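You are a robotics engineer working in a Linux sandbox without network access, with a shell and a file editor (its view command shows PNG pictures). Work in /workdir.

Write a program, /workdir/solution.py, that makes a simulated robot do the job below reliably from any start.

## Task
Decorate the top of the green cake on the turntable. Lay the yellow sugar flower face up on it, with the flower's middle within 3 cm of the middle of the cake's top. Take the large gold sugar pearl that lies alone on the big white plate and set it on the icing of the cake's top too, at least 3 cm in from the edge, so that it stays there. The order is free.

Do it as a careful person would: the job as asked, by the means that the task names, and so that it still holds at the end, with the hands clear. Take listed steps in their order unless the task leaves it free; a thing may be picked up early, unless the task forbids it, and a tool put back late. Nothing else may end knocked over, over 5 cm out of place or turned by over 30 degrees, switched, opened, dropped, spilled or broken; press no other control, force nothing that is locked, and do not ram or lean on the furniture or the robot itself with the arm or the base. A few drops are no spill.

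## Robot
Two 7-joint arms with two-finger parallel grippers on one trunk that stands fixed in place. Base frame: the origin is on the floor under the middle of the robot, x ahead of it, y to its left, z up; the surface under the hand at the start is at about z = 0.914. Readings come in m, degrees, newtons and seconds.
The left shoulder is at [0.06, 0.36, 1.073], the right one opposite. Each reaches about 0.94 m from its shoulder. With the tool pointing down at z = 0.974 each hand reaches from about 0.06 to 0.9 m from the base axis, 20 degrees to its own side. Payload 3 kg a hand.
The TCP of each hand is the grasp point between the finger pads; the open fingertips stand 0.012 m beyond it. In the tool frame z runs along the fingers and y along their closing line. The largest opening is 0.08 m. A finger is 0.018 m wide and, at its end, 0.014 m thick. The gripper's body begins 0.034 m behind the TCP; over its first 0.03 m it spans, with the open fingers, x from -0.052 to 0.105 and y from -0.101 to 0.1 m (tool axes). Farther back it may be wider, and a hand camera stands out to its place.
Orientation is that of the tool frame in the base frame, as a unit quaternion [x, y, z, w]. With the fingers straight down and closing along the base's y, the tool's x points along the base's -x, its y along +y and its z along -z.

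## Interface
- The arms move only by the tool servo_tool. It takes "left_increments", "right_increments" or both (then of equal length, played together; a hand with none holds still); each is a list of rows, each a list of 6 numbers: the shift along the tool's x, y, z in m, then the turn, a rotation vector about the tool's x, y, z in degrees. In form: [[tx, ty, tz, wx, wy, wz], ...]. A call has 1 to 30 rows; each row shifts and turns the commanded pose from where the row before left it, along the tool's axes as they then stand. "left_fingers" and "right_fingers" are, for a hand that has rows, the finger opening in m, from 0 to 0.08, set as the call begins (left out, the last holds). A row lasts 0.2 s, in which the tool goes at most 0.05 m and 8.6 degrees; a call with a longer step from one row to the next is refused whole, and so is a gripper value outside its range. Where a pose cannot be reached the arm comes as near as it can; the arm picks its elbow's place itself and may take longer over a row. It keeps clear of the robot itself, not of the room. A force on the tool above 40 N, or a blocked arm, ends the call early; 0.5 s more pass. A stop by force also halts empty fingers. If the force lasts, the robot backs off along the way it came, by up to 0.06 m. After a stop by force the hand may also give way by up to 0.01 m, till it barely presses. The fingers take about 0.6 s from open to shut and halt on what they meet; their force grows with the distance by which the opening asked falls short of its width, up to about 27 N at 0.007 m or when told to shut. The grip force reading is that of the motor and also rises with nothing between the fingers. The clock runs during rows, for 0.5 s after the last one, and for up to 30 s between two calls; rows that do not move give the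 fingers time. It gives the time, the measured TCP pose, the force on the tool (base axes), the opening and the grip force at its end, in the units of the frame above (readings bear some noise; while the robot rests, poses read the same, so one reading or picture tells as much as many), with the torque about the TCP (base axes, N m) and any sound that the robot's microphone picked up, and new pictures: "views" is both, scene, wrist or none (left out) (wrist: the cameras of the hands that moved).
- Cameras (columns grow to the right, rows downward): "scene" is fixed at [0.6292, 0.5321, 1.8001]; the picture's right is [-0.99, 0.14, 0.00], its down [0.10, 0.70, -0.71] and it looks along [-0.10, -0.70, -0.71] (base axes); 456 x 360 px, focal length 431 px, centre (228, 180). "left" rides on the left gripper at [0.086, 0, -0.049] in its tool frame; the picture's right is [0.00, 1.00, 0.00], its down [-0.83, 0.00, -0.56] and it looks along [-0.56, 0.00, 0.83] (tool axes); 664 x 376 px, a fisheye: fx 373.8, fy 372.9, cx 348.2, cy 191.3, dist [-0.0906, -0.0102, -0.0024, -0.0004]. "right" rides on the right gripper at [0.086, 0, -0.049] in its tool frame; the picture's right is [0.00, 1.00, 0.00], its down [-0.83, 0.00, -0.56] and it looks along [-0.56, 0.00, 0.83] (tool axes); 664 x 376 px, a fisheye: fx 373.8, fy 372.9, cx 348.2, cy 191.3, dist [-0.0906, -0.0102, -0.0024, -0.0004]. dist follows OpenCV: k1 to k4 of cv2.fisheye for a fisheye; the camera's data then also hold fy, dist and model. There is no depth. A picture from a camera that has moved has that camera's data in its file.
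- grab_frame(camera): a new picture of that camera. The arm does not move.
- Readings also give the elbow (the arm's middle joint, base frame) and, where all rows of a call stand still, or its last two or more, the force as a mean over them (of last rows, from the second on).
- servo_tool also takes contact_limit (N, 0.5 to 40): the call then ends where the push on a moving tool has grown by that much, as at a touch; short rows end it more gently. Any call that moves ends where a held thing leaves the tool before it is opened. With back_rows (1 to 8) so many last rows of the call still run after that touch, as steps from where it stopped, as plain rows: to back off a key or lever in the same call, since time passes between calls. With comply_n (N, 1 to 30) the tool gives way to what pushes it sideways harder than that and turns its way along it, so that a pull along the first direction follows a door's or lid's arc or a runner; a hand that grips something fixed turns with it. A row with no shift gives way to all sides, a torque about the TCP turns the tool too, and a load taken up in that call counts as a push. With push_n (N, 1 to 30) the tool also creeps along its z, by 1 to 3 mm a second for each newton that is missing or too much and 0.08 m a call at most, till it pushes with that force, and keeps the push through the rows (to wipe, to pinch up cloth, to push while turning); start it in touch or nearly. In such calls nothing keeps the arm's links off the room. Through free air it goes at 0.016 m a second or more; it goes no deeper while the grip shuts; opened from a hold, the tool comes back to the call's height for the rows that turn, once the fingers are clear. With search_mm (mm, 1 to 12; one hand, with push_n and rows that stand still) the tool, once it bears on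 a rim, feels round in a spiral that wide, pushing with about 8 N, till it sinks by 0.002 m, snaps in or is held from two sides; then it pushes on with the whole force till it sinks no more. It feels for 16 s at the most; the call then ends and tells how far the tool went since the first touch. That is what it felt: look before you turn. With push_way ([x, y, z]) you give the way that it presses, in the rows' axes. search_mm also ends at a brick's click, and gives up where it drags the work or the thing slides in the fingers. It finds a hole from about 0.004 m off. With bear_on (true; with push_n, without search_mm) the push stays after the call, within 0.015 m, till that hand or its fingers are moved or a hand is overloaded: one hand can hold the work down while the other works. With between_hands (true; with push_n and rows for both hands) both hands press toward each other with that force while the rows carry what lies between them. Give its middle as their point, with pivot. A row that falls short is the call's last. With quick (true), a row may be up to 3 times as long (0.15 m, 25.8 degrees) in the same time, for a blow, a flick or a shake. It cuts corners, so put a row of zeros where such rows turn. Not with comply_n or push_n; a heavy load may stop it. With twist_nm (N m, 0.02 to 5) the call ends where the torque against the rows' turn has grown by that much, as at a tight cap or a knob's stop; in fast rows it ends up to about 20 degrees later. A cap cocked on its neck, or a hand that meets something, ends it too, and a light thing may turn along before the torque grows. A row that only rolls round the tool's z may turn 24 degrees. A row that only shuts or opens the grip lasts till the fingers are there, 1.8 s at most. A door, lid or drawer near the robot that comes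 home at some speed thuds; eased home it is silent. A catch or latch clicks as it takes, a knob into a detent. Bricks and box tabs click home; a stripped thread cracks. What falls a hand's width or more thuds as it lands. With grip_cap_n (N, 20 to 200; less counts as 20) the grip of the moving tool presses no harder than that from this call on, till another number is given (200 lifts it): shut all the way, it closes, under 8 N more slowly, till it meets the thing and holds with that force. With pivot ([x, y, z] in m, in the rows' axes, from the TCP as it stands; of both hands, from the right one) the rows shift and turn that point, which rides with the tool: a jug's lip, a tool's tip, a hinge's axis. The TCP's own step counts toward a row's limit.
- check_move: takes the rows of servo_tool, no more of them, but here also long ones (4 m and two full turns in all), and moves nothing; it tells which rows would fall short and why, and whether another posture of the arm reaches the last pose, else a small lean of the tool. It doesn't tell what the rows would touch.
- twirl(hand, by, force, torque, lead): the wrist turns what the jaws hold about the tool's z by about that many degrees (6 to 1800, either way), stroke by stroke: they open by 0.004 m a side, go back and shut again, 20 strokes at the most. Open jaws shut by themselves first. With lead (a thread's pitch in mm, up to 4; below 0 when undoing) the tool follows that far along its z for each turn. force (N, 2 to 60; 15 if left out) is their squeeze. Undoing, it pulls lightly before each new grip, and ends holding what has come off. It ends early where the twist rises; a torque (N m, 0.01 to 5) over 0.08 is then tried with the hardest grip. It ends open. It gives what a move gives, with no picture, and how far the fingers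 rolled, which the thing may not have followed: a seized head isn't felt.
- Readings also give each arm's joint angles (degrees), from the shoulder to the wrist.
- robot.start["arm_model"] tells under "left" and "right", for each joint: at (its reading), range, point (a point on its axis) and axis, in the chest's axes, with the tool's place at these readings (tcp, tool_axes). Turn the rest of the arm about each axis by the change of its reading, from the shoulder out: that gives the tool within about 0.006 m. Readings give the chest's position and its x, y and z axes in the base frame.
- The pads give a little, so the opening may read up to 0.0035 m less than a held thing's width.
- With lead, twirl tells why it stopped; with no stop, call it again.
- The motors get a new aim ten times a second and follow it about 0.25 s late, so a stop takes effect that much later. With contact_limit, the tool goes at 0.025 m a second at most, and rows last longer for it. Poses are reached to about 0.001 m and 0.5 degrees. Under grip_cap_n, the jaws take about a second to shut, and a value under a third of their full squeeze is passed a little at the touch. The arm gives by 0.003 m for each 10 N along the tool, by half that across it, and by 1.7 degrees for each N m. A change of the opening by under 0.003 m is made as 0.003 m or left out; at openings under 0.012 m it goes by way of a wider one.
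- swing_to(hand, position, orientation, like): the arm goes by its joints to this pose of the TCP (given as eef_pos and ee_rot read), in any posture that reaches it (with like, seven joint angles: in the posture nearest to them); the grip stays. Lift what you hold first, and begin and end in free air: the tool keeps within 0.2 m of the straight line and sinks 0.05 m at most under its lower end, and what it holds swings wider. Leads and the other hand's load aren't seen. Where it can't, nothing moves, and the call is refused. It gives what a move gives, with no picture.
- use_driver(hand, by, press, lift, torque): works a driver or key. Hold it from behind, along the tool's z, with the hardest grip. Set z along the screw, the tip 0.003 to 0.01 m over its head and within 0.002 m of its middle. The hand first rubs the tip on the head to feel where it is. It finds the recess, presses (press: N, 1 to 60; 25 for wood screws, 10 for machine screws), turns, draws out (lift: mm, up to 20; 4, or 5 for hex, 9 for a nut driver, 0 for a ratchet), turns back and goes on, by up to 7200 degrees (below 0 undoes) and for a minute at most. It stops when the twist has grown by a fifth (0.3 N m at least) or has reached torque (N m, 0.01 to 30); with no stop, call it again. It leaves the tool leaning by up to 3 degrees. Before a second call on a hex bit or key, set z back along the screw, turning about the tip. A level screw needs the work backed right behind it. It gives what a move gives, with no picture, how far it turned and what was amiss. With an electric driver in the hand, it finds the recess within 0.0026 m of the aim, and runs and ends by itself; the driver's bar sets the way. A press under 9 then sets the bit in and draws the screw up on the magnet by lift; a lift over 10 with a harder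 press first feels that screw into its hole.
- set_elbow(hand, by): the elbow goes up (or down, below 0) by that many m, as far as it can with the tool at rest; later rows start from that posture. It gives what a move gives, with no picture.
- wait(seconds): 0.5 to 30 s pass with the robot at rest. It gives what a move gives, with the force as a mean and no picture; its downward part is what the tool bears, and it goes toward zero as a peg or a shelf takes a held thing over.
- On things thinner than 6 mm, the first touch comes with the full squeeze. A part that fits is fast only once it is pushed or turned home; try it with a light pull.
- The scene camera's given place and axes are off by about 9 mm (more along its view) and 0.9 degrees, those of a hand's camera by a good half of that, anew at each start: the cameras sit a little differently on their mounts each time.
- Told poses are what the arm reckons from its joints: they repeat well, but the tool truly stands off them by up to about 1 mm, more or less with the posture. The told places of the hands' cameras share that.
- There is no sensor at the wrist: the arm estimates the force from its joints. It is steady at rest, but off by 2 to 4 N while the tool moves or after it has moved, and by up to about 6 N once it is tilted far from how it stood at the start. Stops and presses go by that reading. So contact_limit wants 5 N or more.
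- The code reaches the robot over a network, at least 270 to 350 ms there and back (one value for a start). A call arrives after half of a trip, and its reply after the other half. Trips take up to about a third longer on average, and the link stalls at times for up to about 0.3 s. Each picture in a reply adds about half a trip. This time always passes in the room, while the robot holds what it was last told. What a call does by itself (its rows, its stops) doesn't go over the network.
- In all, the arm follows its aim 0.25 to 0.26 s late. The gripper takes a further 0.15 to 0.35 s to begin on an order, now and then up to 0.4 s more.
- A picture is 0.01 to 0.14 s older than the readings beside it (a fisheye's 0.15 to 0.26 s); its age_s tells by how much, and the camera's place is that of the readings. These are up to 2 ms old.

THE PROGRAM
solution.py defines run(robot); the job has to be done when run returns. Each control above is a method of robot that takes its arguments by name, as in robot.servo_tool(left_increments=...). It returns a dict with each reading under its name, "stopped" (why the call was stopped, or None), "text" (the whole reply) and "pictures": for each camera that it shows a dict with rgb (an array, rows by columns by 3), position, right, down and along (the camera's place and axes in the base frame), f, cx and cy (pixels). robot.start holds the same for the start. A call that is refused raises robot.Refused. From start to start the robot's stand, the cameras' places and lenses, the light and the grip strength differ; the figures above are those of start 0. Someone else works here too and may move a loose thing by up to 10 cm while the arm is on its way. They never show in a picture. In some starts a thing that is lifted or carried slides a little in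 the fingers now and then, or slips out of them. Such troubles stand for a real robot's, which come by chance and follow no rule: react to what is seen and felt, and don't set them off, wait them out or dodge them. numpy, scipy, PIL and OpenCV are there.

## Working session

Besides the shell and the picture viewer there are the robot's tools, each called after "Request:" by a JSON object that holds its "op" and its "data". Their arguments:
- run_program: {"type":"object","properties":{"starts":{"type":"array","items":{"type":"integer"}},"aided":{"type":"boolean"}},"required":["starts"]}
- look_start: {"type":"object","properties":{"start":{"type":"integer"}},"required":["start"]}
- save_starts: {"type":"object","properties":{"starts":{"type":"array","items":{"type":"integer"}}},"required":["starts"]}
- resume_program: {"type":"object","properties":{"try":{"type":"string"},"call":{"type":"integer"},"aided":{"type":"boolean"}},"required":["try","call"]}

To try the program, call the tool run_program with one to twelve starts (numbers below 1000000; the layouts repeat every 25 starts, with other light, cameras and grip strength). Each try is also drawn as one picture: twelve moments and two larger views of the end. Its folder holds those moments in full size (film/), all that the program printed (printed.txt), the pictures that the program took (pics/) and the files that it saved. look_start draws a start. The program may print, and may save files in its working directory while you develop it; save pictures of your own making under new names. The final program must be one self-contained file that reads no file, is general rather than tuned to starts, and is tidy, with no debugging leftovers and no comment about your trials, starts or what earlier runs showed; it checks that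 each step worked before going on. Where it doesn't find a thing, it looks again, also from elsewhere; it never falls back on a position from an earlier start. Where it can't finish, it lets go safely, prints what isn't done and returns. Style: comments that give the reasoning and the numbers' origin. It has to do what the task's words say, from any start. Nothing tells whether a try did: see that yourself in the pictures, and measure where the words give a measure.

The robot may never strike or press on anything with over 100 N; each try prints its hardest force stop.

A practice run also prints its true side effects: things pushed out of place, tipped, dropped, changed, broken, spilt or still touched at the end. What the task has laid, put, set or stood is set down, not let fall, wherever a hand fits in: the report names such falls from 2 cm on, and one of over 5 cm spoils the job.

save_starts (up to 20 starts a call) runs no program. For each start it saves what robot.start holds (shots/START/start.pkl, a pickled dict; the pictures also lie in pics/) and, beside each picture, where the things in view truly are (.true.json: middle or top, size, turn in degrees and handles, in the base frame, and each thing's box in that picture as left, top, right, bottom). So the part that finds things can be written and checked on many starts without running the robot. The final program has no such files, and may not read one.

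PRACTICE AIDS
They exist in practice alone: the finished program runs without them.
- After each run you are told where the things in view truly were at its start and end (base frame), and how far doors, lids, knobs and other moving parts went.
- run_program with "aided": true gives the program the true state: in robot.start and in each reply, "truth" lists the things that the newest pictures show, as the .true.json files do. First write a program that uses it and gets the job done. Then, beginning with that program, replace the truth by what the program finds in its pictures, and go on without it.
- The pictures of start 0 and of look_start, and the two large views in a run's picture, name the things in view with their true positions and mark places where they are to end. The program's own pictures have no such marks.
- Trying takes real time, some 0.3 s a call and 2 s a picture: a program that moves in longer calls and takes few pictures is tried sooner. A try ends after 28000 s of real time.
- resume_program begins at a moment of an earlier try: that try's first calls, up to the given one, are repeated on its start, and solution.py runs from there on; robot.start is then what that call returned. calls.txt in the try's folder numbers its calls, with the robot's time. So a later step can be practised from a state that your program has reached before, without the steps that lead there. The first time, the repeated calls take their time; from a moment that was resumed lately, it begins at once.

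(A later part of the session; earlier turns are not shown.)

```bash
cd /workdir && cmp solution.py final_v2.py && echo same && wc -l solution.py && cat solution.py | head -420
```

```text
same
1060 solution.py
"""Lay the yellow sugar flower and the large gold pearl on top of the green cake.

The right hand does the work, guided by its own camera; the left one stands aside.
1. The camera's seat on the hand is calibrated from several views of the pearl.
2. The cake's middle, radius and height are fitted to its outline.
3. Each decoration is found, pinched, carried in under the wall cupboard with the hand leaning
   back, lowered until the icing is felt, let go, and then measured where it lies.
After any setback the hand is freed, and the step begins again with a new look.
Lengths are in m and angles in degrees, in the base frame unless a comment says otherwise.
"""
from dataclasses import dataclass

import cv2
import numpy as np
from scipy import ndimage
from scipy.optimize import least_squares
from scipy.spatial.transform import Rotation

# From the robot's description.
COUNTER_Z = 0.914
RIGHT_SHOULDER = (0.06, -0.36)
CAMERA_SEAT = np.array([0.086, 0.0, -0.049])                     # tool frame
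CAMERA_AXES = Rotation.from_euler("y", -34.1, degrees=True).as_matrix() @ np.array(
    [[0.0, -1.0, 0.0], [1.0, 0.0, 0.0], [0.0, 0.0, 1.0]])         # columns: right, down, along
FINGER_HALF_WIDTH, FINGERTIP = 0.009, 0.012                      # along the tool's x and z
UP = np.array([0.0, 0.0, 1.0])

# Well over the counter's empty left end: out of the right arm's way and the scene camera's sight.
LEFT_HAND_REST = np.array([0.36, 0.66, 1.15])

# The cake's surroundings, measured in pictures against the middle of its top.
PLATTER_TOP = -0.151       # the turntable's platter, with the thin cake board on it
PLATTER_OVERHANG = 0.058   # beyond the cake's side; the cake is not quite centred on it
CUPBOARD_FRONT = -0.016    # along x: the wall cupboard's doors reach past the cake's middle
CUPBOARD_BOTTOM = 0.187
HANDLES_FRONT = -0.06      # its handles stand out farther, ...
HANDLES_BOTTOM = 0.205
HANDLES_SIDE = -0.13       # ... from this far to the right of the cake's middle on

# Radius and height of what else stands near enough to meet the hand, measured likewise.
TURNTABLE_FOOT = (0.095, 0.03)
PAINT_BOWL = (0.05, 0.046)
PAINT = (0.033, 0.021)     # the orange paint's surface in that bowl
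PLATE = (0.1, 0.02)
PLATE_WELL = 0.075         # the radius of the plate's flat inside


@dataclass(frozen=True)
class Decoration:
    name: str
    radius: float
    height: float
    seen_height: float    # of its visible outline, over what it lies on
    grip: float           # the finger opening to ask for
    pick_lean: float
    place_lean: float


# Sizes as measured. The jaws press with 20 N once the opening asked is 1 mm under a thing's width.
# The pearl bears that and sugar petals do not, so the flower, 0.032 across at its widest, is held
# from within that millimetre: with about 1 N, still 20 times its weight. At the place leans the
# wrist clears the cupboard by about 0.025. The pick leans come as near to them as keeps the hand's
# camera 0.02 over the counter, so that the flower arrives almost level.
FLOWER = Decoration("flower", 0.016, 0.008, 0.006, 0.0314, 20.0, 27.0)
PEARL = Decoration("pearl", 0.007, 0.014, 0.007, 0.011, 14.0, 19.0)


class Setback(Exception):
    """A step did not work out; looking again and starting over may mend it."""


class NoRoom(Setback):
    """The hand does not fit in, or reach, where it should go."""


def norm(vector):
    return np.linalg.norm(vector, axis=-1)


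def unit(vector):
    return vector / np.linalg.norm(vector, axis=-1, keepdims=True)


def heading(yaw):
    return np.array([np.cos(np.radians(yaw)), np.sin(np.radians(yaw)), 0.0])


def bearing(point):
    """The yaw at which the right arm points at a place."""
    x, y = point[:2] - RIGHT_SHOULDER
    return np.degrees(np.arctan2(y, x))


def attitude(yaw, lean):
    """Tool axes with a level closing line, the fingers tipped forward and the camera behind."""
    return Rotation.from_euler("ZY", [yaw, 180.0 - lean], degrees=True).as_matrix()


def viewpoint(target, distance, yaw, lean, right=0.0, down=0.0):
    """Tool pose that shows `target` at these angles off the picture's centre."""
    axes = attitude(yaw, lean)
    sight = unit(np.array([np.tan(np.radians(right)), np.tan(np.radians(down)), 1.0]))
    return target - axes @ (distance * CAMERA_AXES @ sight + CAMERA_SEAT), axes


def meeting_point(origins, rays):
    """The point nearest to all rays, and its greatest distance from any of them."""
    across = [np.eye(3) - np.outer(ray, ray) for ray in rays]
    point = np.linalg.solve(sum(across), sum(a @ o for a, o in zip(across, origins)))
    return point, max(norm(a @ (point - o)) for a, o in zip(across, origins))


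# ---------------------------------------------------------------- seeing

def white_of(picture):
    """A camera's colour cast: most of what it sees at the start is white counter and wall."""
    pixels = picture["rgb"].reshape(-1, 3).astype(np.float32)
    pixels = pixels[(pixels.min(axis=1) > 50) & (pixels.max(axis=1) < 248)]
    return np.median(pixels / pixels.mean(axis=1, keepdims=True), axis=0)


class View:
    """One picture, white-balanced, with its camera's geometry.

    `seat_error` is the camera's offset on its mount: a shift and a rotation vector, in its axes.
    """

    def __init__(self, picture, white, seat_error=(0.0,) * 6):
        self.centre = np.array([picture["cx"], picture["cy"]])
        self.focal = np.array([picture["f"], picture.get("fy", picture["f"])])
        self.fisheye = picture["dist"] if picture.get("model") == "fisheye" else None
        self.told_origin = np.array(picture["position"], float)
        self.told_axes = np.column_stack([picture[k] for k in ("right", "down", "along")])
        self.origin = self.told_origin + self.told_axes @ seat_error[:3]
        self.axes = self.told_axes @ Rotation.from_rotvec(seat_error[3:]).as_matrix()
        rgb = cv2.GaussianBlur(picture["rgb"].astype(np.float32) / white, (0, 0), 0.7)
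        red, green, blue = cv2.split(rgb)
        # Colour ratios do not change with shade; the 12 keeps the grain of dark pixels out.
        # Flower and pearl: warmth about 0.5, greenness -0.15. Icing: 0.3 and +0.18. White: 0, 0.
        self.light = (red + green) / 2
        self.warmth = (self.light - blue) / (self.light + 12)
        self.greenness = (green - red) / (green + 12)

    def _bent(self, angle):
        return angle * np.polyval([*self.fisheye[::-1], 1.0], angle ** 2)

    def pixels(self, points):
        local = (points - self.origin) @ self.axes
        off_axis = np.maximum(norm(local[..., :2]), 1e-9)
        angle = np.minimum(np.arctan2(off_axis, local[..., 2]), 1.4)
        radius = np.tan(angle) if self.fisheye is None else self._bent(angle)
        return self.centre + self.focal * local[..., :2] * (radius / off_axis)[..., None]

    def rays(self, pixels):
        flat = (pixels - self.centre) / self.focal
        radius = np.maximum(norm(flat), 1e-9)
        angles = np.linspace(0.0, 1.4, 500)
        angle = np.interp(radius, np.tan(angles) if self.fisheye is None else self._bent(angles),
                          angles)
        sideways = flat * (np.sin(angle) / radius)[..., None]
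        return np.concatenate([sideways, np.cos(angle)[..., None]], axis=-1) @ self.axes.T

    def on_level(self, rays, z):
        return self.origin + rays * ((z - self.origin[2]) / rays[..., 2])[..., None]

    def sample(self, image, points):
        """The image's values at a grid of points in space; NaN outside the picture."""
        return cv2.remap(image, self.pixels(points).astype(np.float32), None, cv2.INTER_LINEAR,
                         borderValue=np.nan)

    def inside(self, pixels, margin):
        size = np.array(self.light.shape[::-1])
        return np.all((pixels >= margin) & (pixels < size - margin), axis=-1)

    def gold(self):
        """Yellow or gold, as against icing (greener) and orange paint or pink (redder)."""
        return (self.warmth > 0.17) & (self.greenness > -0.45) & (self.greenness < 0.06)

    def rich_gold(self):
        """The same for use on the turntable, without the dull or thin streaks in its steel."""
        rich = self.gold() & (self.warmth > 0.22) & (self.greenness < -0.04)
        return ndimage.binary_opening(ndimage.binary_fill_holes(rich), np.ones((5, 5), bool))

    def patches(self, mask):
        """The rows, columns and rays of each patch of six pixels or more in a mask."""
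        labels, _ = ndimage.label(mask)
        for index, box in enumerate(ndimage.find_objects(labels), 1):
            rows, columns = np.nonzero(ndimage.binary_fill_holes(labels[box] == index))
            if len(rows) >= 6:
                rows, columns = rows + box[0].start, columns + box[1].start
                yield rows, columns, self.rays(np.column_stack([columns, rows]))

    def cake_outline(self):
        """Pixels along the edge of the largest green patch, or None if there is no large one."""
        green = ((self.greenness > 0.07) & (self.warmth > 0.1)).astype(np.uint8)
        green = cv2.morphologyEx(green, cv2.MORPH_OPEN, np.ones((5, 5), np.uint8))
        contours, _ = cv2.findContours(green, cv2.RETR_EXTERNAL, cv2.CHAIN_APPROX_NONE)
        largest = max(contours, key=cv2.contourArea, default=None)
        if largest is None or cv2.contourArea(largest) < 1500:   # 0.2 wide at 2 m; no sponge is
            return None
        return largest[:, 0].astype(float)


@dataclass
class Cake:
    top: np.ndarray      # the middle of its top
    radius: float
    home: np.ndarray     # the same when first measured; turntable and cupboard are placed by it

    def support(self, view, ray):
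        """Height of what a ray lands on: the cake's top, the platter or the counter."""
        for top, radius in ((self.top, self.radius),
                            (self.home + PLATTER_TOP * UP, self.radius + PLATTER_OVERHANG)):
            if view.origin[2] > top[2] and norm(view.on_level(ray, top[2]) - top) < radius:
                return top[2]
        return COUNTER_Z

    def off_middle(self, point):
        return norm(point[..., :2] - self.top[:2])

    def carries(self, point):
        return self.off_middle(point) < self.radius and point[2] > self.top[2] - 0.02


def cake_tangents(view):
    """Outward normals of planes through a hand's camera that graze the cake's sides or top rim."""
    outline = view.cake_outline()
    if outline is None:
        return np.empty((0, 3))
    rays = view.rays(outline)
    # The fingers hide what lies over 17 degrees down the picture; 3 are spare for the mount.
    local = rays @ view.axes
    down = np.degrees(np.arctan2(local[:, 1], local[:, 2]))
    framed = view.inside(outline, 4)

    # Seen from the camera's level, upright planes are the left and right bounds of the outline.
    ahead = unit(rays.mean(axis=0) * [1, 1, 0])
    side = np.cross(ahead, UP)
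    angles = np.radians(np.linspace(0, 180, 61))
    outward = np.outer(np.cos(angles), side) + np.outer(np.sin(angles), UP)
    extent = (rays / (rays @ ahead)[:, None]) @ outward.T
    touch = extent.argmax(axis=0)
    usable = framed[touch] & (down[touch] < 14)
    usable[[0, -1]] = framed[touch[[0, -1]]]   # any bit of an upright side will do for these
    return unit(outward - extent.max(axis=0)[:, None] * ahead)[usable]


def fit_cake(views, known=None):
    """The upright cylinder that all tangent planes touch; of a `known` one only the place.

    Returns None if the pictures do not show enough of the cake, or nothing of that shape.
    """
    normals = [cake_tangents(view) for view in views]
    offsets = np.concatenate([n @ view.origin for n, view in zip(normals, views)])
    normals = np.vstack(normals)
    system = np.column_stack([normals, norm(normals[:, :2])])      # times (x, y, z, radius)
    if known:
        offsets = offsets - system[:, 2:] @ [known.top[2], known.radius]
        system = system[:, :2]
    if len(system) < system.shape[1] or np.linalg.svd(system, compute_uv=False)[-1] < 0.25:
        return None
    fit = least_squares(lambda p: system @ p - offsets,
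                        np.linalg.lstsq(system, offsets, rcond=None)[0],
                        loss="soft_l1", f_scale=0.001)
    if np.median(np.abs(fit.fun)) > 0.002:
        return None
    if known:
        return Cake(np.r_[fit.x, known.top[2]], known.radius, known.home)
    return Cake(fit.x[:3], fit.x[3], fit.x[:3])


def half_axes(rays, distance):
    """A patch's short and long radius: for a disc, twice the standard deviation of its points."""
    return 2 * distance * np.sqrt(np.maximum(np.linalg.eigvalsh(np.cov(rays.T))[1:], 1e-12))


def find_bowl(view):
    """Where the paint bowl stands, told by its paint (warmth 0.54, greenness -0.5), or None."""
    for _, _, rays in view.patches((view.warmth > 0.35) & (view.greenness < -0.38)):
        ray = unit(rays.mean(axis=0))
        if ray[2] < -0.5:
            place = view.on_level(ray, COUNTER_Z + PAINT[1])
            short, long = half_axes(rays, norm(place - view.origin)) / PAINT[0]
            if 0.85 < long < 1.2 and short > 0.45:
                return place
    return None


def spot(view, thing, cake):
    """Places where the picture may show the decoration, the likeliest first."""
    found = []
    for mask, lowest in ((view.gold(), COUNTER_Z), (view.rich_gold(), cake.home[2] + PLATTER_TOP)):
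        for rows, columns, rays in view.patches(mask):
            ray = unit(rays.mean(axis=0))
            if ray[2] > -0.25:
                continue
            place = view.on_level(ray, cake.support(view, ray) + thing.seen_height)
            # Farther off, the arm does not reach, or jars and dishes stand in the way.
            if norm(place[:2] - RIGHT_SHOULDER) > 0.9 or abs(place[1] - cake.top[1]) > 0.45:
                continue
            if place[2] < lowest or any(norm(place - other) < thing.radius for _, other in found):
                continue
            short, long = half_axes(rays, norm(place - view.origin)) / thing.radius
            # The flower looks flatter from the side; blur swells or wears down a far pearl.
            if thing is FLOWER:
                fits = 0.75 < long < 1.3 and short > 0.55 * -ray[2] \
                    and np.median(view.warmth[rows, columns]) > 0.36
            else:
                fits = 0.55 < long < 1.4 and short > 0.6 * long
            if fits and np.median(view.greenness[rows, columns]) > -0.25:   # paint stains: -0.3
                crowding = neighbours(view, place, thing.radius).mean()
                found.append((abs(np.log(long)) + 3 * crowding, place))
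    return [place for _, place in sorted(found, key=lambda entry: entry[0])]


def shows_gold(view, place, thing):
    """Whether much of the decoration is seen at a place close to the camera."""
    rays = view.rays(np.argwhere(view.gold())[:, ::-1])
    there = norm(np.cross(rays, place - view.origin)) < thing.radius + 0.004
    area = there.sum() * (norm(place - view.origin) / view.focal[0]) ** 2
    return area > 0.3 * 2 * thing.radius * thing.height   # of its side view


def polar_grid(centre, first, second, radii, count=90):
    angles = np.linspace(0, 2 * np.pi, count, endpoint=False)
    spokes = np.outer(np.cos(angles), first) + np.outer(np.sin(angles), second)
    return angles, centre + spokes[:, None, :] * radii[None, :, None]


def neighbours(view, place, radius):
    """For every 10 degrees of yaw round a thing, whether something else lies within 0.03."""
    _, ring = polar_grid(place, heading(0), heading(90), np.linspace(0.007, 0.03, 8) + radius, 36)
    light, warmth = np.log(view.sample(view.light, ring) + 12), view.sample(view.warmth, ring)
    unseen = np.isnan(light).any(axis=1)
    if unseen.sum() > 24:
        return np.ones(36, bool)
    # Shadows fade by under 12 % in one such step of 3 mm; the edges of things are sharper.
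    return (np.abs(warmth - np.nanmedian(warmth)) > 0.1).any(axis=1) \
        | (np.abs(np.diff(light, axis=1)) > 0.12).any(axis=1)


def edge_radii(view, grid, radii):
    """Along each spoke of a polar grid, where the middle's colour gives way to the ground's."""
    colour = np.dstack([view.sample(view.warmth, grid), view.sample(view.greenness, grid)])
    if np.isnan(colour[:, :len(radii) * 3 // 4]).any():
        return None
    ground = colour[:, -4:].mean(axis=1, keepdims=True)   # for each spoke: it may be patchy
    ground = np.where(np.isnan(ground), np.nanmedian(ground, axis=0), ground)
    contrast = np.median(colour[:, :len(radii) // 3], axis=(0, 1)) - ground
    share = np.nan_to_num(((colour - ground) * contrast).sum(axis=2)
                          / np.maximum(norm(contrast), 0.16) ** 2)
    patches, _ = ndimage.label(share > 0.5)
    joined = np.isin(patches, patches[:, :len(radii) // 4]) & (patches > 0)
    last = np.minimum(len(radii) - 1 - joined[:, ::-1].argmax(axis=1), len(radii) - 2)
    inner, outer = (share[np.arange(len(last)), last + step] for step in (0, 1))
    return radii[last] + radii[1] * np.clip((inner - 0.5) / np.maximum(inner - outer, 1e-6), 0, 1)


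@dataclass
class Sighting:
    view: View
    place: np.ndarray        # on the line of sight, at the assumed height
    radius: float            # as it looks at that distance
    petal_yaw: float = 0.0   # the direction of one of the flower's five petals

    @property
    def ray(self):
        return unit(self.place - self.view.origin)


def measure(view, thing, place):
    """Fit the outline of a decoration near `place`; None if it has not the right shape."""
    radii = np.linspace(0.0, 1.8 * thing.radius, 48)
    for _ in range(3):
        if thing is FLOWER:          # its outline lies level, a ball's faces the camera
            first, second = heading(0), heading(90)
        else:
            first = unit(np.cross(place - view.origin, view.axes[:, 1]))
            second = unit(np.cross(place - view.origin, first))
        angles, grid = polar_grid(place, first, second, radii)
        edge = edge_radii(view, grid, radii)
        if edge is None:
            return None
        waves = np.column_stack([np.ones_like(angles)] + [
            wave(order * angles) for order in ((1, 5) if thing is FLOWER else (1,))
            for wave in (np.cos, np.sin)])
        fit = least_squares(lambda p: (waves @ p - edge) / thing.radius,
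                            np.linalg.lstsq(waves, edge, rcond=None)[0],
                            loss="cauchy", f_scale=0.06, x_scale=0.001)
        middle = place + fit.x[1] * first + fit.x[2] * second
        place = view.on_level(unit(middle - view.origin), place[2])
    if np.median(np.abs(fit.fun)) > 0.1 or not 0.7 < fit.x[0] / thing.radius < 1.25:
        return None
    petal_yaw = np.degrees(np.arctan2(fit.x[4], fit.x[3])) / 5 if thing is FLOWER else 0.0
    return Sighting(view, place, fit.x[0], petal_yaw)


def face_up(sighting):
    """Whether the flower shows its heart, a shiny bead 0.006 wide; its back is plain yellow.

    The three measures are weighted so that they vary about equally over the back. Round the
    middle they then spread by 0.04 at most on the back, and by 0.06 to 0.12 over the bead.
    """
    view = sighting.view
    radii = 0.005 * np.sqrt(np.linspace(0.05, 0.95, 10))   # rings of equal area
    _, heart = polar_grid(sighting.place, heading(0), heading(90), radii, 24)
    measures = (view.warmth, 2 * view.greenness, 0.2 * np.log(view.light + 12))
    return norm([view.sample(image, heart).std() for image in measures]) > 0.047


def fit_seat(sightings):
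    """The camera's offset on its mount that makes all sightings of one ball meet in a point.

    Returns the offset, the point and the greatest distance of a line of sight from it.
    """
    local = [s.ray @ s.view.axes for s in sightings]

    def misses(values):
        turn = Rotation.from_rotvec(values[3:6])
        return np.array([
```

```bash
cd /workdir && ls && ls tries 2>/dev/null | tail -40
```

```text
common.py
dev
dev_v2
dev_v3
dev_v4
dev_v5
dev_v6
final_v1.py
final_v2.py
pics
runs
shots
solution.py
start0
```

```bash
cd /workdir && sed -n 420,780p solution.py
```

```text
        return np.array([
            np.cross((values[6:] - s.view.told_origin) @ s.view.told_axes - values[:3],
                     turn.apply(ray)) for s, ray in zip(sightings, local)])

    # A line of sight is good to about 0.3 mm; the mount to 5 mm and 0.5 degrees, as described.
    usual = np.array([0.005] * 3 + [np.radians(0.5)] * 3)
    fit = least_squares(lambda v: np.r_[misses(v).ravel() / 0.0003, v[:6] / usual],
                        np.r_[np.zeros(6), sightings[0].place], x_scale=0.005)
    return fit.x[:6], fit.x[6:], norm(misses(fit.x)).max()


# ---------------------------------------------------------------- moving

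def box(xs, ys, zs):
    """Points that fill a block, less than 0.015 apart."""
    spans = [np.linspace(a, b, int((b - a) / 0.015) + 2) for a, b in (xs, ys, zs)]
    return np.stack(np.meshgrid(*spans), axis=-1).reshape(-1, 3)


# Points on the hand and wrist in the tool frame, from the description and a side view.
FINGERTIPS = box((-0.009, 0.009), (-0.04, 0.04), (0.004, FINGERTIP))
HAND = np.vstack([
    box((-0.009, 0.009), (-0.04, 0.04), (-0.034, -0.005)),    # the rest of the fingers
    box((-0.028, 0.028), (-0.102, 0.102), (-0.1, -0.036)),    # body
    box((-0.052, -0.03), (-0.04, 0.04), (-0.078, -0.04)),     # box on its front
    box((-0.04, 0.04), (-0.092, -0.04), (-0.155, -0.1)),      # bulge of the last link
    [[x, y, z] for y in (-0.012, 0.012)                       # corners of the camera
     for x, z in ((0.095, -0.044), (0.106, -0.064), (0.072, -0.058), (0.086, -0.079))],
    [0.046 * heading(yaw) - z * UP                            # wrist
     for yaw in range(0, 360, 20) for z in np.linspace(0.1, 0.29, 12)]])
STILL = [0.0] * 6


def outside(*excesses):
    """Distance from a block, given by how far a point exceeds each of its bounds."""
    excesses = np.stack(excesses, axis=-1)
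    return norm(np.maximum(excesses, 0)) + np.minimum(excesses.max(axis=-1), 0)


@dataclass
class Post:
    """An upright cylinder or ring that stands for a thing in the hand's way."""
    top: np.ndarray
    radius: float
    hollow: float = -np.inf

    def distance(self, points):
        off_axis = norm((points - self.top)[:, :2])
        return outside(off_axis - self.radius, self.hollow - off_axis, points[:, 2] - self.top[2])


def clearance(cake, posts, position, axes):
    """The hand's least distance from counter, wall cupboard, turntable, cake and posts.

    The fingertips count against the posts alone, since they are to touch what a thing lies on.
    """
    points = HAND @ axes.T + position
    x, y, z = (points - cake.home).T
    gaps = [points[:, 2] - COUNTER_Z,
            outside(CUPBOARD_FRONT - x, CUPBOARD_BOTTOM - z),
            outside(HANDLES_FRONT - x, HANDLES_BOTTOM - z, y - HANDLES_SIDE),
            outside(np.hypot(x, y) - cake.radius - PLATTER_OVERHANG,
                    z - PLATTER_TOP, PLATTER_TOP - 0.025 - z),
            outside(np.hypot(x, y) - TURNTABLE_FOOT[0],
                    points[:, 2] - COUNTER_Z - TURNTABLE_FOOT[1]),
            Post(cake.top, cake.radius).distance(points)]
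    points = np.vstack([points, FINGERTIPS @ axes.T + position])
    return np.concatenate(gaps + [post.distance(points) for post in posts]).min()


def turn_between(start, end):
    """The rotation vector from one attitude to another, in the axes of the first.

    The wrist cannot roll through a yaw of -100, so a wide turn may have to go the long way round.
    """
    turn = Rotation.from_matrix(start.T @ end).as_rotvec()
    first, last = ((np.degrees(np.arctan2(-axes[0, 1], axes[1, 1])) + 100) % 360
                   for axes in (start, end))
    if np.degrees(norm(turn)) > 135 and (start @ turn)[2] * (last - first) < 0:
        turn *= 1 - 2 * np.pi / norm(turn)
    return turn


def between(start, end, share):
    """The pose a share of the straight way from one pose to another."""
    turn = Rotation.from_rotvec(share * turn_between(start[1], end[1]))
    return start[0] + share * (end[0] - start[0]), start[1] @ turn.as_matrix()


@dataclass
class Load:
    """A decoration in the fingers."""
    thing: Decoration
    middle: np.ndarray    # tool frame
    up: np.ndarray        # tool frame: the side that lay on top
    squeeze: float        # N
    origin: tuple         # the spot from which it was taken, and the tool's axes there

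    def resting_position(self, spot, axes):
        """The TCP's place when the decoration's lowest point meets a surface at `spot`."""
        low = self.thing.height / 2
        if self.thing is FLOWER:
            low += self.thing.radius * norm(np.cross(axes @ self.up, UP))
        return spot + low * UP - axes @ self.middle


class Arm:
    """Straight moves of one hand, and its latest readings."""

    def __init__(self, robot, side):
        self.robot, self.side = robot, side
        self.reply = robot.start
        self.load = None

    def read(self, name):
        return self.reply[f"{self.side}_{name}"]

    @property
    def position(self):
        return np.array(self.read("eef_pos"))

    @property
    def axes(self):
        return Rotation.from_quat(self.read("ee_rot")).as_matrix()

    def _rows(self, position, axes, shares):
        """Rows that go these shares of the way from the present pose to the given one."""
        turn = turn_between(self.axes, axes)
        shift = self.axes.T @ (position - self.position)
        done = np.cumsum(shares) - shares
        return [np.r_[Rotation.from_rotvec(-turn * before).apply(shift * share),
                      np.degrees(turn) * share].tolist() for before, share in zip(done, shares)]

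    def _play(self, rows, opening=None, **options):
        options[f"{self.side}_increments"] = rows
        if opening is not None:
            options[f"{self.side}_fingers"] = float(opening)
        self.reply = self.robot.servo_tool(**options)

    def reaches(self, position, axes):
        rows = self._rows(position, axes, np.full(8, 1 / 8))
        reply = self.robot.check_move(**{f"{self.side}_increments": rows})
        return "fall short" not in reply["text"]

    def move(self, position, axes=None, speed=0.22, opening=None, slack=0.01):
        """Go straight to a pose, at most `speed` m and 40 degrees a second, easing in and out."""
        axes = self.axes if axes is None else axes
        angle = np.degrees(norm(turn_between(self.axes, axes)))
        seconds = max(norm(position - self.position) / speed, angle / 40)
        count = max(int(np.ceil(seconds / 0.2)), 1)
        shares = np.ones(count) if count < 3 else np.r_[0.5, np.ones(count - 1), 0.5]
        rows = self._rows(position, axes, shares / shares.sum())
        for first in range(0, len(rows), 30):
            self._play(rows[first:first + 30], opening)
            if self.reply["stopped"]:
                raise Setback(f"a move was cut short ({self.reply['stopped']})")
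            # Empty fingers read up to 0.4 N, so only a clear squeeze can be seen to go.
            if self.load and self.load.squeeze > 2.5 and self.read("grasp_force") < 0.8:
                raise Setback(f"the grip on the {self.load.thing.name} has gone")
        if norm(position - self.position) > slack:
            raise Setback("the arm fell short of a pose")

    def approach(self, position, axes):
        """Go the last few cm at 0.02 a second, or until something is met. Returns what is left."""
        count = int(norm(position - self.position) / 0.004) + 1
        self._play(self._rows(position, axes, np.full(count, 1 / count)), contact_limit=5)
        return norm(position - self.position)

    def nudge(self, rise, opening=None):
        """A tiny step up or down, then rest. Returns the upward force, steady only at rest."""
        self._play([[*(self.axes.T @ UP * rise).tolist(), 0.0, 0.0, 0.0], STILL], opening)
        return self.read("ft_force")[2]

    def touch_down(self, position, axes, soft):
        """Sink until a surface is felt, due with the TCP at `position`.

        Steps of 0.7 mm add up to 2 N each, by the arm's give, and the readings scatter by 0.5 N.
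        So the touch ends at about 3 N, well under the 7 N that dent a cake. The hand then rises
        until it just comes free, as fingertips that bear on the counter jam when they move. The
        `soft` icing may give way under the flower unfelt; there the measured height ends it, too.
        """
        doubt = 0.008 if soft else 0.0055   # on the cake, the errors of grip and height add up
        if self.approach(position + doubt * UP, axes) > 0.006:
            raise Setback("the hand met something on its way down")
        if self.reply["stopped"]:
            self.nudge(0.004)
        forces = []
        while len(forces) < 3 or forces[-1] - np.median(forces[-7:-1]) < 1.8:
            if soft and self.position[2] < position[2] + 0.0005:
                return
            if self.position[2] < position[2] - 0.008 or len(forces) > 35:
                raise Setback("no surface was felt where it was due")
            forces.append(self.nudge(-0.0007))
        free = self.position[2] + 0.0003
        for _ in range(6):
            self.nudge(0.0007)
            if self.position[2] > free:
                break

    def squeeze(self):
        """The grip force: 0.1 N when empty. Readings scatter by 0.3 N, hence the mean of four."""
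        forces = []
        for _ in range(4):
            self._play([STILL])
            forces.append(self.read("grasp_force"))
        return np.mean(forces)

    def pinch(self, thing):
        """Close just far enough to hold the thing. Returns the squeeze; 0 if nothing is met.

        The jaws move in steps of about 1 mm and miss an opening by half of that. If they meet
        nothing, the thing is narrower than they read, so 0.6 mm under that reading is safe to ask
        for next. They make no change under 3 mm, so they come to it from a wider opening.
        """
        opening = thing.grip
        for _ in range(6):
            self._play([STILL], opening)
            squeeze = self.squeeze()
            if squeeze > 0.3:
                return squeeze
            opening = min(opening - 0.0002, self.read("width") - 0.0006)
            self._play([STILL], opening + 0.008)
        return 0.0

    def let_go(self, opening):
        self.load = None
        self.nudge(0.0007, opening)   # so that the fingertips do not scrape
        self._play([STILL])


# ---------------------------------------------------------------- the job

HOVER = 0.018 * UP   # a load comes in this high over its spot: just clear of a lying pearl


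def grasp_position(spot, axes):
    """The fingertips' lowest edge on the surface, the pads beside a thing that lies at `spot`.

    That is the deepest hold there is on such low things. It is centred a few mm in from that edge.
    """
    low_side = -np.sign(axes[2, 0])
    edge = axes @ [low_side * FINGER_HALF_WIDTH, 0.0, FINGERTIP]
    hold = edge - axes @ [low_side * 0.006, 0.0, 0.004]
    return spot - [hold[0], hold[1], edge[2]]


class Decorator:
    def __init__(self, robot):
        self.robot = robot
        self.arm = Arm(robot, "right")
        self.whites = {name: white_of(p) for name, p in robot.start["pictures"].items()}
        self.seat_errors = {name: np.zeros(6) for name in self.whites}
        self.cake = None
        self.posts = {}           # what the hand has to clear, by name
        self.last_seen = {}       # decoration -> where it was last seen, or lost
        self.failed_grasps = []   # poses

    # Getting about

    def room(self, position, axes):
        return clearance(self.cake, self.posts.values(), position, axes)

    def go(self, position, axes, opening=None):
        """Travel to a pose: straight if that is clear, else by way of the room before the cake."""
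        def drawn_back(pose):
            x, y, z = pose[0]
            return np.array([min(x, self.cake.top[0] - 0.27), y, max(z, COUNTER_Z + 0.09)]), pose[1]

        start, end = (self.arm.position, self.arm.axes), (position, axes)
        tightest_end = min(self.room(*start), self.room(*end))
        for wanted in (0.025, 0.012):
            for stops in ([], [drawn_back(start)], [drawn_back(end)],
                          [drawn_back(start), drawn_back(end)]):
                route = [start, *stops, end]
                if all(self.room(*between(a, b, share)) > min(wanted, tightest_end - 0.003)
                       for a, b in zip(route, route[1:]) for share in np.linspace(0, 1, 25)):
                    for pose in route[1:]:
                        self.arm.move(*pose, 0.15 if self.arm.load else 0.22, opening)
                    return
        raise NoRoom("there is no clear way past the cake")

    def back_off(self, distance):
        """Draw the hand back along its fingers, as far as there is room and the arm reaches."""
        position, axes = self.arm.position, self.arm.axes
        wanted = min(0.015, self.room(position, axes) - 0.002)
        for back in distance * np.array([1.0, 0.6, 0.3]):
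            if self.room(position - back * axes[:, 2], axes) > wanted:
                self.arm.move(position - back * axes[:, 2], speed=max(distance, 0.04), slack=back)
                return

    def look(self, camera="right"):
        picture = self.robot.grab_frame(camera=camera)["pictures"][camera]
        return View(picture, self.whites[camera], self.seat_errors[camera])

    def look_at(self, target, distance, yaw, lean, right=0.0, down=0.0):
        """A picture from this viewpoint, or from the nearest to it that has room for the hand."""
        for farther in (0.0, 0.04, 0.08, 0.15):
            for turn, tip in ((0, 0), (0, 12), (-25, 0), (-25, 12), (-45, 12), (25, 12), (-25, 25)):
                pose = viewpoint(target, distance + farther, yaw + turn, lean + tip, right, down)
                if self.room(*pose) > 0.025 and self.arm.reaches(*pose):
                    self.go(*pose)
                    return self.look()
        raise NoRoom("there is no room for a look")

    def view_cake(self):
        """The whole top, from as steeply as the cupboard lets the hand."""
        return self.look_at(self.cake.top, 0.27, 0, 22)

    # Finding things

    def locate_cake(self):
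        """A first idea of the cake, good to 0.03, from where the cameras see most green."""
        views = [View(p, self.whites[name]) for name, p in self.robot.start["pictures"].items()]
        for yaw in (0, 35, -35, None):
            seen = [(view.origin, unit(view.rays(outline).mean(axis=0))) for view in views
                    if (outline := view.cake_outline()) is not None]
            if len(seen) > 1:
                middle, miss = meeting_point(*zip(*seen))
                if miss < 0.06:
                    top = middle + 0.09 * UP   # what shows is mostly its side
                    self.cake = Cake(top, 0.1, top)
                    return
            if yaw is not None:
                self.arm.move(self.arm.position, attitude(yaw, 30))
                views = [self.look(name) for name in self.whites]
        raise Setback("the cake is not to be seen")

    def measure_cake(self):
        """One view from the level of its top gives the height, one from above the distance."""
        views = [self.look_at(self.cake.top, 0.29, 0, 48, 0, 5), self.view_cake()]
        cake = fit_cake(views)
        if cake is None:
            views.append(self.look_at(self.cake.top, 0.36, 20, 35))
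            cake = fit_cake(views)
        if cake is None or not 0.06 < cake.radius < 0.15:
            raise Setback("the cake's outline is not clear")
        self.cake = cake

    def wide_views(self, thing):
        """Ever more views in which to search: where it last was, the counter, the cake's top."""
        last = self.last_seen.get(thing)
        x, y, _ = self.cake.top
        if last is not None and self.cake.carries(last):
            yield self.view_cake()
        # A view from 0.4 takes in about 0.7 by 0.35 of the counter.
        middles = [(x - 0.27, y + 0.15, 0), (x - 0.27, y - 0.2, 0), (x - 0.27, y + 0.35, 0),
                   (x - 0.02, y + 0.25, 15), (x - 0.02, y - 0.25, 15), (x - 0.08, y, 30)]
        if last is not None and last[0] < x - 0.15:
            middles.insert(0, (*last[:2], 0))
        for *middle, lean in middles:
            try:
                view = self.look_at(np.array([*middle, COUNTER_Z]), 0.4, 0, lean, 0, -5)
            except NoRoom:
                continue
            if (bowl := find_bowl(view)) is not None:
                self.posts["bowl"] = Post(np.r_[bowl[:2], COUNTER_Z + PAINT_BOWL[1]], PAINT_BOWL[0])
            yield view
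        yield self.view_cake()
        yield self.look("left")
        yield self.look("scene")
```

```bash
cd /workdir && sed -n 780,1060p solution.py
```

```text
    def sight(self, view, thing, expected, within):
        """The decoration's outline, if the picture shows it that near to the expected place."""
        for place in spot(view, thing, self.cake):
            if norm((place - expected)[:2]) < within + 0.015:
                if abs(place[2] - expected[2]) < 0.02:
                    place = view.on_level(unit(place - view.origin), expected[2])
                sighting = measure(view, thing, place)
                if sighting:
                    self.last_seen[thing] = sighting.place
                    return sighting
        return None

    def inspect(self, thing, place):
        """A close sighting at or near a place, or None; it may have been moved by 0.1 since."""
        for _ in range(3):
            on_cake = self.cake.carries(place)
            try:
                view = self.view_cake() if on_cake else self.look_at(place, 0.2, bearing(place), 0)
            except NoRoom:
                return None
            sighting = self.sight(view, thing, place, 0.12)
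            if sighting is None or on_cake or norm(sighting.place - place) < 0.04:
                return sighting
            place = sighting.place
        return None

    def find(self, thing):
        """A close sighting of the decoration."""
        def in_dish(view, place):   # the other pearls lie by the dishful, hemmed in on all sides
            return thing is PEARL and place[2] < COUNTER_Z + 0.05 \
                and neighbours(view, place, thing.radius).mean() > 0.8

        tried = []
        for view in self.wide_views(thing):
            for place in [p for p in spot(view, thing, self.cake) if not in_dish(view, p)][:2]:
                if all(norm(place - other) > 0.015 for other in tried):
                    tried.append(place)
                    sighting = self.inspect(thing, place)
                    if sighting and not in_dish(sighting.view, sighting.place):
                        return sighting
        raise Setback(f"the {thing.name} is not to be seen")

    def calibrate(self):
        """Find how the camera sits on the hand; a ball's middle is the same from all sides."""
        sightings = [self.find(PEARL)]
        place = sightings[0].place
        # White on white, the plate is hard to outline; it is taken to be round the pearl.
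        self.posts.setdefault(
            "plate", Post(np.r_[place[:2], COUNTER_Z + PLATE[1]], PLATE[0], PLATE_WELL))
        for distance, turn, lean, right, down in ((0.15, 45, 18, -25, 0), (0.14, 0, -10, 0, -15),
                                                  (0.15, -55, 18, 25, 0), (0.22, -20, 28, 0, -15)):
            view = self.look_at(place, distance, bearing(place) + turn, lean, right, down)
            sightings.append(self.sight(view, PEARL, place, 0.03))
            if sightings[-1] is None:
                raise Setback("the pearl is no longer where it was")
        seat_error, self.last_seen[PEARL], miss = fit_seat(sightings)
        if miss > 0.001:
            raise Setback("the views of the pearl do not agree")
        self.seat_errors["right"] = seat_error

    # Picking and placing

    def grasp_options(self, thing, sighting):
        """Attitudes for a pick, with costs: the less usual or the more in the way, the higher."""
        on_cake = self.cake.carries(sighting.place)
        usual_yaw = 0.0 if on_cake else bearing(sighting.place) - 10
        usual_lean = thing.place_lean if on_cake else thing.pick_lean
        turns = 18.0 * np.arange(-5, 6)
        if thing is FLOWER:   # along a petal it is widest, so an error of yaw only eases the pinch
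            turns = (sighting.petal_yaw - 90 - usual_yaw + 18) % 36 - 18 + 36 * np.arange(-3, 4)
        blocked = neighbours(sighting.view, sighting.place, thing.radius)
        for turn in turns:
            yaw = usual_yaw + turn
            under_fingers = (round(yaw / 10) + np.array([8, 9, 10, 26, 27, 28])) % 36
            cost = abs(turn) / 30 + blocked[under_fingers].sum()
            for tip in (0, -6, -12, 5, 10, 17, 25):
                yield cost + abs(tip) / 5, attitude(yaw, usual_lean + tip)

    def best_grasp(self, thing, sighting):
        """The cheapest pose for a pick that has room for the hand on its way in."""
        spot = sighting.place - thing.seen_height * UP
        roomy = []
        for cost, axes in self.grasp_options(thing, sighting):
            position = grasp_position(spot, axes)
            room = min(self.room(position - back * axes[:, 2], axes) for back in (0, 0.02, 0.04))
            failures = sum(norm(position - other) < 0.02 and norm(turn_between(axes, tried)) < 0.2
                           for other, tried in self.failed_grasps)
            if room > 0.004:
                roomy.append((cost + max(0.015 - room, 0) / 0.0015 + 3 * failures, position, axes))
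        for _, position, axes in sorted(roomy, key=lambda option: option[0])[:8]:
            if self.arm.reaches(position, axes):
                return position, axes
        raise NoRoom(f"the hand cannot get at the {thing.name}")

    def pick(self, thing, far):
        """Take up the decoration that a close view showed."""
        arm, on_cake = self.arm, self.cake.carries(far.place)
        position, axes = self.best_grasp(thing, far)
        self.go(position - 0.04 * axes[:, 2], axes, 2 * thing.radius + 0.02)   # 0.01 to spare

        # A second line of sight gives its height, and shows whether it has been moved.
        view, near, place = self.look(), far, far.place
        if unit(place - view.origin)[2] < -0.3:   # else it is seen edge on
            near = self.sight(view, thing, far.place, 0.012)
            if near is None:
                raise Setback(f"the {thing.name} is no longer where it was")
            place, miss = meeting_point([far.view.origin, view.origin], [far.ray, near.ray])
            if on_cake:   # its height is known there, and both lines may run much the same way
                place = near.place
            elif miss > 0.002 or not -0.008 < place[2] - far.place[2] < 0.025:
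                raise Setback(f"the views of the {thing.name} do not agree")
        if thing is FLOWER and not (face_up(far) or face_up(near)):
            raise Setback("the flower lies face down, with its rim too low to be pinched")

        spot = place - thing.seen_height * UP
        position = grasp_position(spot, axes)
        self.failed_grasps.append((position, axes))
        arm.touch_down(position, axes, soft=on_cake)
        spot[2] += arm.position[2] - position[2]
        middle = spot + thing.height / 2 * UP
        squeeze = shows_gold(self.look(), middle, thing) and arm.pinch(thing)
        if not squeeze:
            raise Setback(f"the fingers missed the {thing.name}")
        self.failed_grasps.pop()
        arm.load = Load(thing, arm.axes.T @ (middle - arm.position), arm.axes.T @ UP, squeeze,
                        (spot, axes))
        self.back_off(0.06)

    def holds(self, view):
        """Whether the load is seen between the fingers, or else clearly felt there."""
        arm = self.arm
        return shows_gold(view, arm.position + arm.axes @ arm.load.middle, arm.load.thing) \
            or arm.squeeze() > 0.7

    def lay_down(self, spot, axes):
        """Lower the load from just over a spot until it bears, let go and draw the hand away."""
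        thing, on_cake = self.arm.load.thing, self.cake.carries(spot)
        self.arm.touch_down(self.arm.load.resting_position(spot, axes), axes, soft=on_cake)
        self.arm.let_go(2 * thing.radius + 0.012)
        self.last_seen[thing] = spot + thing.seen_height * UP
        self.back_off(0.025 if on_cake else 0.06)

    def goal(self, thing):
        """The spot on the icing for a decoration, out of the other one's way.

        Each is put toward the front, by about half of what the task allows for the flower and
        0.046 in from the edge for the pearl, as the wrist gains room under the cupboard by that.
        The pearl goes to one side, where the fingers with the flower do not pass over it.
        """
        if thing is FLOWER:
            other, shifts = PEARL, [0.013 * heading(yaw) for yaw in (200, 160)]
        else:
            other, shifts = FLOWER, [(self.cake.radius - 0.046) * heading(y) for y in (135, 225)]
        taken = self.last_seen.get(other, np.zeros(3))
        return max((self.cake.top + shift for shift in shifts),
                   key=lambda spot: min(norm(spot - taken), 0.06))

    def placing_axes(self, spot):
        """The tool's axes for laying the load on a spot of the cake.

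        That may be at the very end of the arm's reach, where the hand could not draw back. So 0.01
        should be spare; each further degree of lean brings the wrist 0.0035 nearer the shoulder.
        """
        load, best = self.arm.load, None
        for tip in (0, 4, 8):
            axes = attitude(0, load.thing.place_lean + tip)
            position = load.resting_position(spot, axes) + HOVER
            if self.room(position, axes) > 0.005:
                best = axes
                if self.arm.reaches(position + 0.01 * heading(bearing(spot)), axes):
                    break
        if best is None:
            raise NoRoom("the hand does not fit in over the cake")
        return best

    def carry_to_cake(self):
        """Lift the load, check it and the cake from in front, then go in under the cupboard."""
        arm, thing = self.arm, self.arm.load.thing
        height = max(arm.position[2], self.cake.top[2] + 0.02)
        self.go(np.array([*arm.position[:2], height]), arm.axes)
        for _ in range(3):
            self.go(self.cake.top + [-0.2, 0, 0.04], attitude(0, thing.place_lean))
            view = self.look()
            if not self.holds(view):
                raise Setback(f"the {thing.name} is not between the fingers")
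            # With the fingers in the picture this fit is good to 0.007 only: it tells of a move.
            cake = fit_cake([view], self.cake)
            if cake is None or self.cake.off_middle(cake.top) < 0.015:
                break
            self.cake = cake
        spot = self.goal(thing)
        axes = self.placing_axes(spot)
        arm.move(arm.load.resting_position(spot, axes) + HOVER, axes, speed=0.08)
        self.lay_down(spot, axes)

    def in_place(self, thing, sighting):
        """Whether a sighting meets the task, with 0.006 to spare for the camera's error."""
        if sighting is None or not self.cake.carries(sighting.place):
            return False
        off = self.cake.off_middle(sighting.place)
        if thing is FLOWER:
            return off < 0.03 - 0.006 and face_up(sighting)
        return off < self.cake.radius - 0.03 - 0.006

    def on_cake(self, view, thing):
        return self.sight(view, thing, self.cake.top + thing.seen_height * UP, self.cake.radius)

    def bring(self, thing):
        self.posts.pop(thing.name, None)
        for other, place in self.last_seen.items():
            if other is not thing and self.cake.carries(place):
                self.posts[other.name] = Post(place + other.height / 2 * UP, other.radius)
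        sighting = self.find(thing)
        if self.in_place(thing, sighting):
            return
        self.pick(thing, sighting)
        self.carry_to_cake()
        if not self.in_place(thing, self.on_cake(self.view_cake(), thing)):
            raise Setback(f"the {thing.name} does not lie as it should")

    # Keeping at it

    def free_hand(self):
        """Empty the hand without dropping anything: a load goes back to where it was taken."""
        arm = self.arm
        if arm.load and not self.holds(self.look()):
            self.last_seen[arm.load.thing], arm.load = arm.position, None
            self.robot.wait(seconds=3)   # for it to come to rest
        if arm.load:
            spot, axes = arm.load.origin
            self.back_off(0.04)          # it may be pressing on something
            self.go(arm.load.resting_position(spot, axes) + HOVER, axes)
            self.lay_down(spot, axes)
        else:
            arm.let_go(max(arm.read("width"), 0.04))
            self.back_off(0.05)

    def persist(self, step, *arguments, attempts=4):
        """Repeat a step until it works. Returns whether it did."""
        for attempt in range(attempts + 1):
            try:
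                if attempt and self.cake:
                    self.free_hand()
                if attempt < attempts:
                    step(*arguments)
                    return True
            except (Setback, self.robot.Refused, np.linalg.LinAlgError) as setback:
                print(f"Setback: {setback}.")
        return False

    def decorate(self):
        """Returns the decorations that are not in their places at the end."""
        order = [PEARL, FLOWER]   # the flower's place is the narrower, so nothing should follow it
        undone, rest = list(order), (self.arm.position, self.arm.axes)
        if not (self.persist(self.locate_cake, attempts=1)
                and self.persist(Arm(self.robot, "left").move, LEFT_HAND_REST)
                and self.persist(self.calibrate) and self.persist(self.measure_cake)):
            return undone

        def check():
            self.robot.wait(seconds=2)   # a pearl that rolls will have moved by then
            view = self.view_cake()
            undone[:] = [t for t in order if not self.in_place(t, self.on_cake(view, t))]

        for attempts in (6, 4, 2):       # later rounds mend what has been disturbed meanwhile
            for thing in undone:
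                self.persist(self.bring, thing, attempts=attempts)
            self.persist(check)
            if not undone:
                break
        self.persist(self.go, *rest)
        return undone


def run(robot):
    undone = Decorator(robot).decorate()
    for thing in undone:
        print(f"Not done: the {thing.name} is not in its place on the cake.")
    if not undone:
        print("Done: the flower and the pearl lie on the cake.")
```

```bash
cd /workdir && ls runs | tail -40; ls runs/034* | head -40; cat dev/p9_log.py; cat dev/build.sh
```

```text
030_start42
031_start10
031_start17
031_start2
031_start22
031_start3
031_start5
032_start0
032_start1
032_start10
032_start11
032_start17
032_start18
032_start19
032_start2
032_start4
032_start5
032_start6
032_start7
033_start0
033_start1
033_start10
033_start11
033_start2
033_start5
034_start43
034_start44
034_start45
034_start46
034_start47
034_start48
034_start49
034_start50
034_start51
034_start52
034_start53
034_start54
035_start43
036_start43
037_start43
runs/034_start43:
calls.txt
film
film.png
pics
printed.txt
solution.py

runs/034_start44:
calls.txt
film
film.png
pics
printed.txt
solution.py

runs/034_start45:
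calls.txt
film
film.png
pics
printed.txt
solution.py

runs/034_start46:
calls.txt
film
film.png
pics
printed.txt
solution.py

runs/034_start47:
calls.txt
film
film.png
pics
printed.txt
solution.py



# ---- development logging only
import pickle, builtins
np.set_printoptions(precision=4, suppress=True)
_run = run
TRUE = {}
_file = open('log.txt', 'w')
def note(*a): builtins.print(*a, file=_file, flush=True)
def print(*a): note(*a); builtins.print(*a)
class _Spy:
    def __init__(s, robot):
        s._r = robot; s.start = robot.start; s.Refused = robot.Refused; s.log = []; s.last = robot.start; s.seen = {}; s.n = 0
        s._truth(robot.start)
    def _truth(s, r):
        for t in r.get('truth') or []:
            if t['name'] in ('yellow sugar flower', 'large gold pearl', 'cake top'):
                v = (t.get('centre', t.get('top')), t['yaw'], t.get('tilt'))
                if s.seen.get(t['name']) != v: note('   TRUTH', t['name'], v)
                s.seen[t['name']] = v; TRUE[t['name']] = t
    def __getattr__(s, name):
        f = getattr(s._r, name)
        def call(**kw):
            r = f(**kw); s.n += 1
            if name == 'grab_frame':
                c = kw['camera']
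                s.log.append((f'call {s.n}', c, r['pictures'][c], {k: v for k, v in s.last.items() if k not in ('pictures', 'arm_model')}, r.get('truth')))
                note('   pic', len(s.log) - 1, c); s._truth(r)
            elif name == 'check_move':
                if 'short' in r['text']: note('   CHECK', r['text'][:200])
            elif 'right_eef_pos' in r:
                s.last = r
                h = 'left' if 'left_increments' in kw or kw.get('hand') == 'left' else 'right'
                extra = [l[:70] for l in r['text'].split('\n') if not l.startswith(('left', 'right', 'chest', 'clock'))]
                note(f"   .{s.n} {h[0]} t={r['clock']} {r[h+'_eef_pos']} F={r[h+'_ft_force']} w={r[h+'_width']} g={r[h+'_grasp_force']}", kw.get(h+'_fingers', ''), extra or '', np.round(r[h+'_joint angles']).astype(int) if len(kw.get(h+'_increments', [])) > 4 else '')
            return r
        return call
def run(robot):
    spy = _Spy(robot)
    try: _run(spy)
    finally: pickle.dump(spy.log, open('log.pkl', 'wb'))
#!/bin/sh
cd /workdir
cat dev/p1_head.py dev/p2_see.py dev/p3_move.py dev/p4_job.py > dev/prog.py
if [ "$1" = final ]; then grep -v '^ *note(' dev/prog.py > solution.py; else cat dev/prog.py dev/p9_log.py > solution.py; fi
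python3 -c "import ast;ast.parse(open('solution.py').read())"
```

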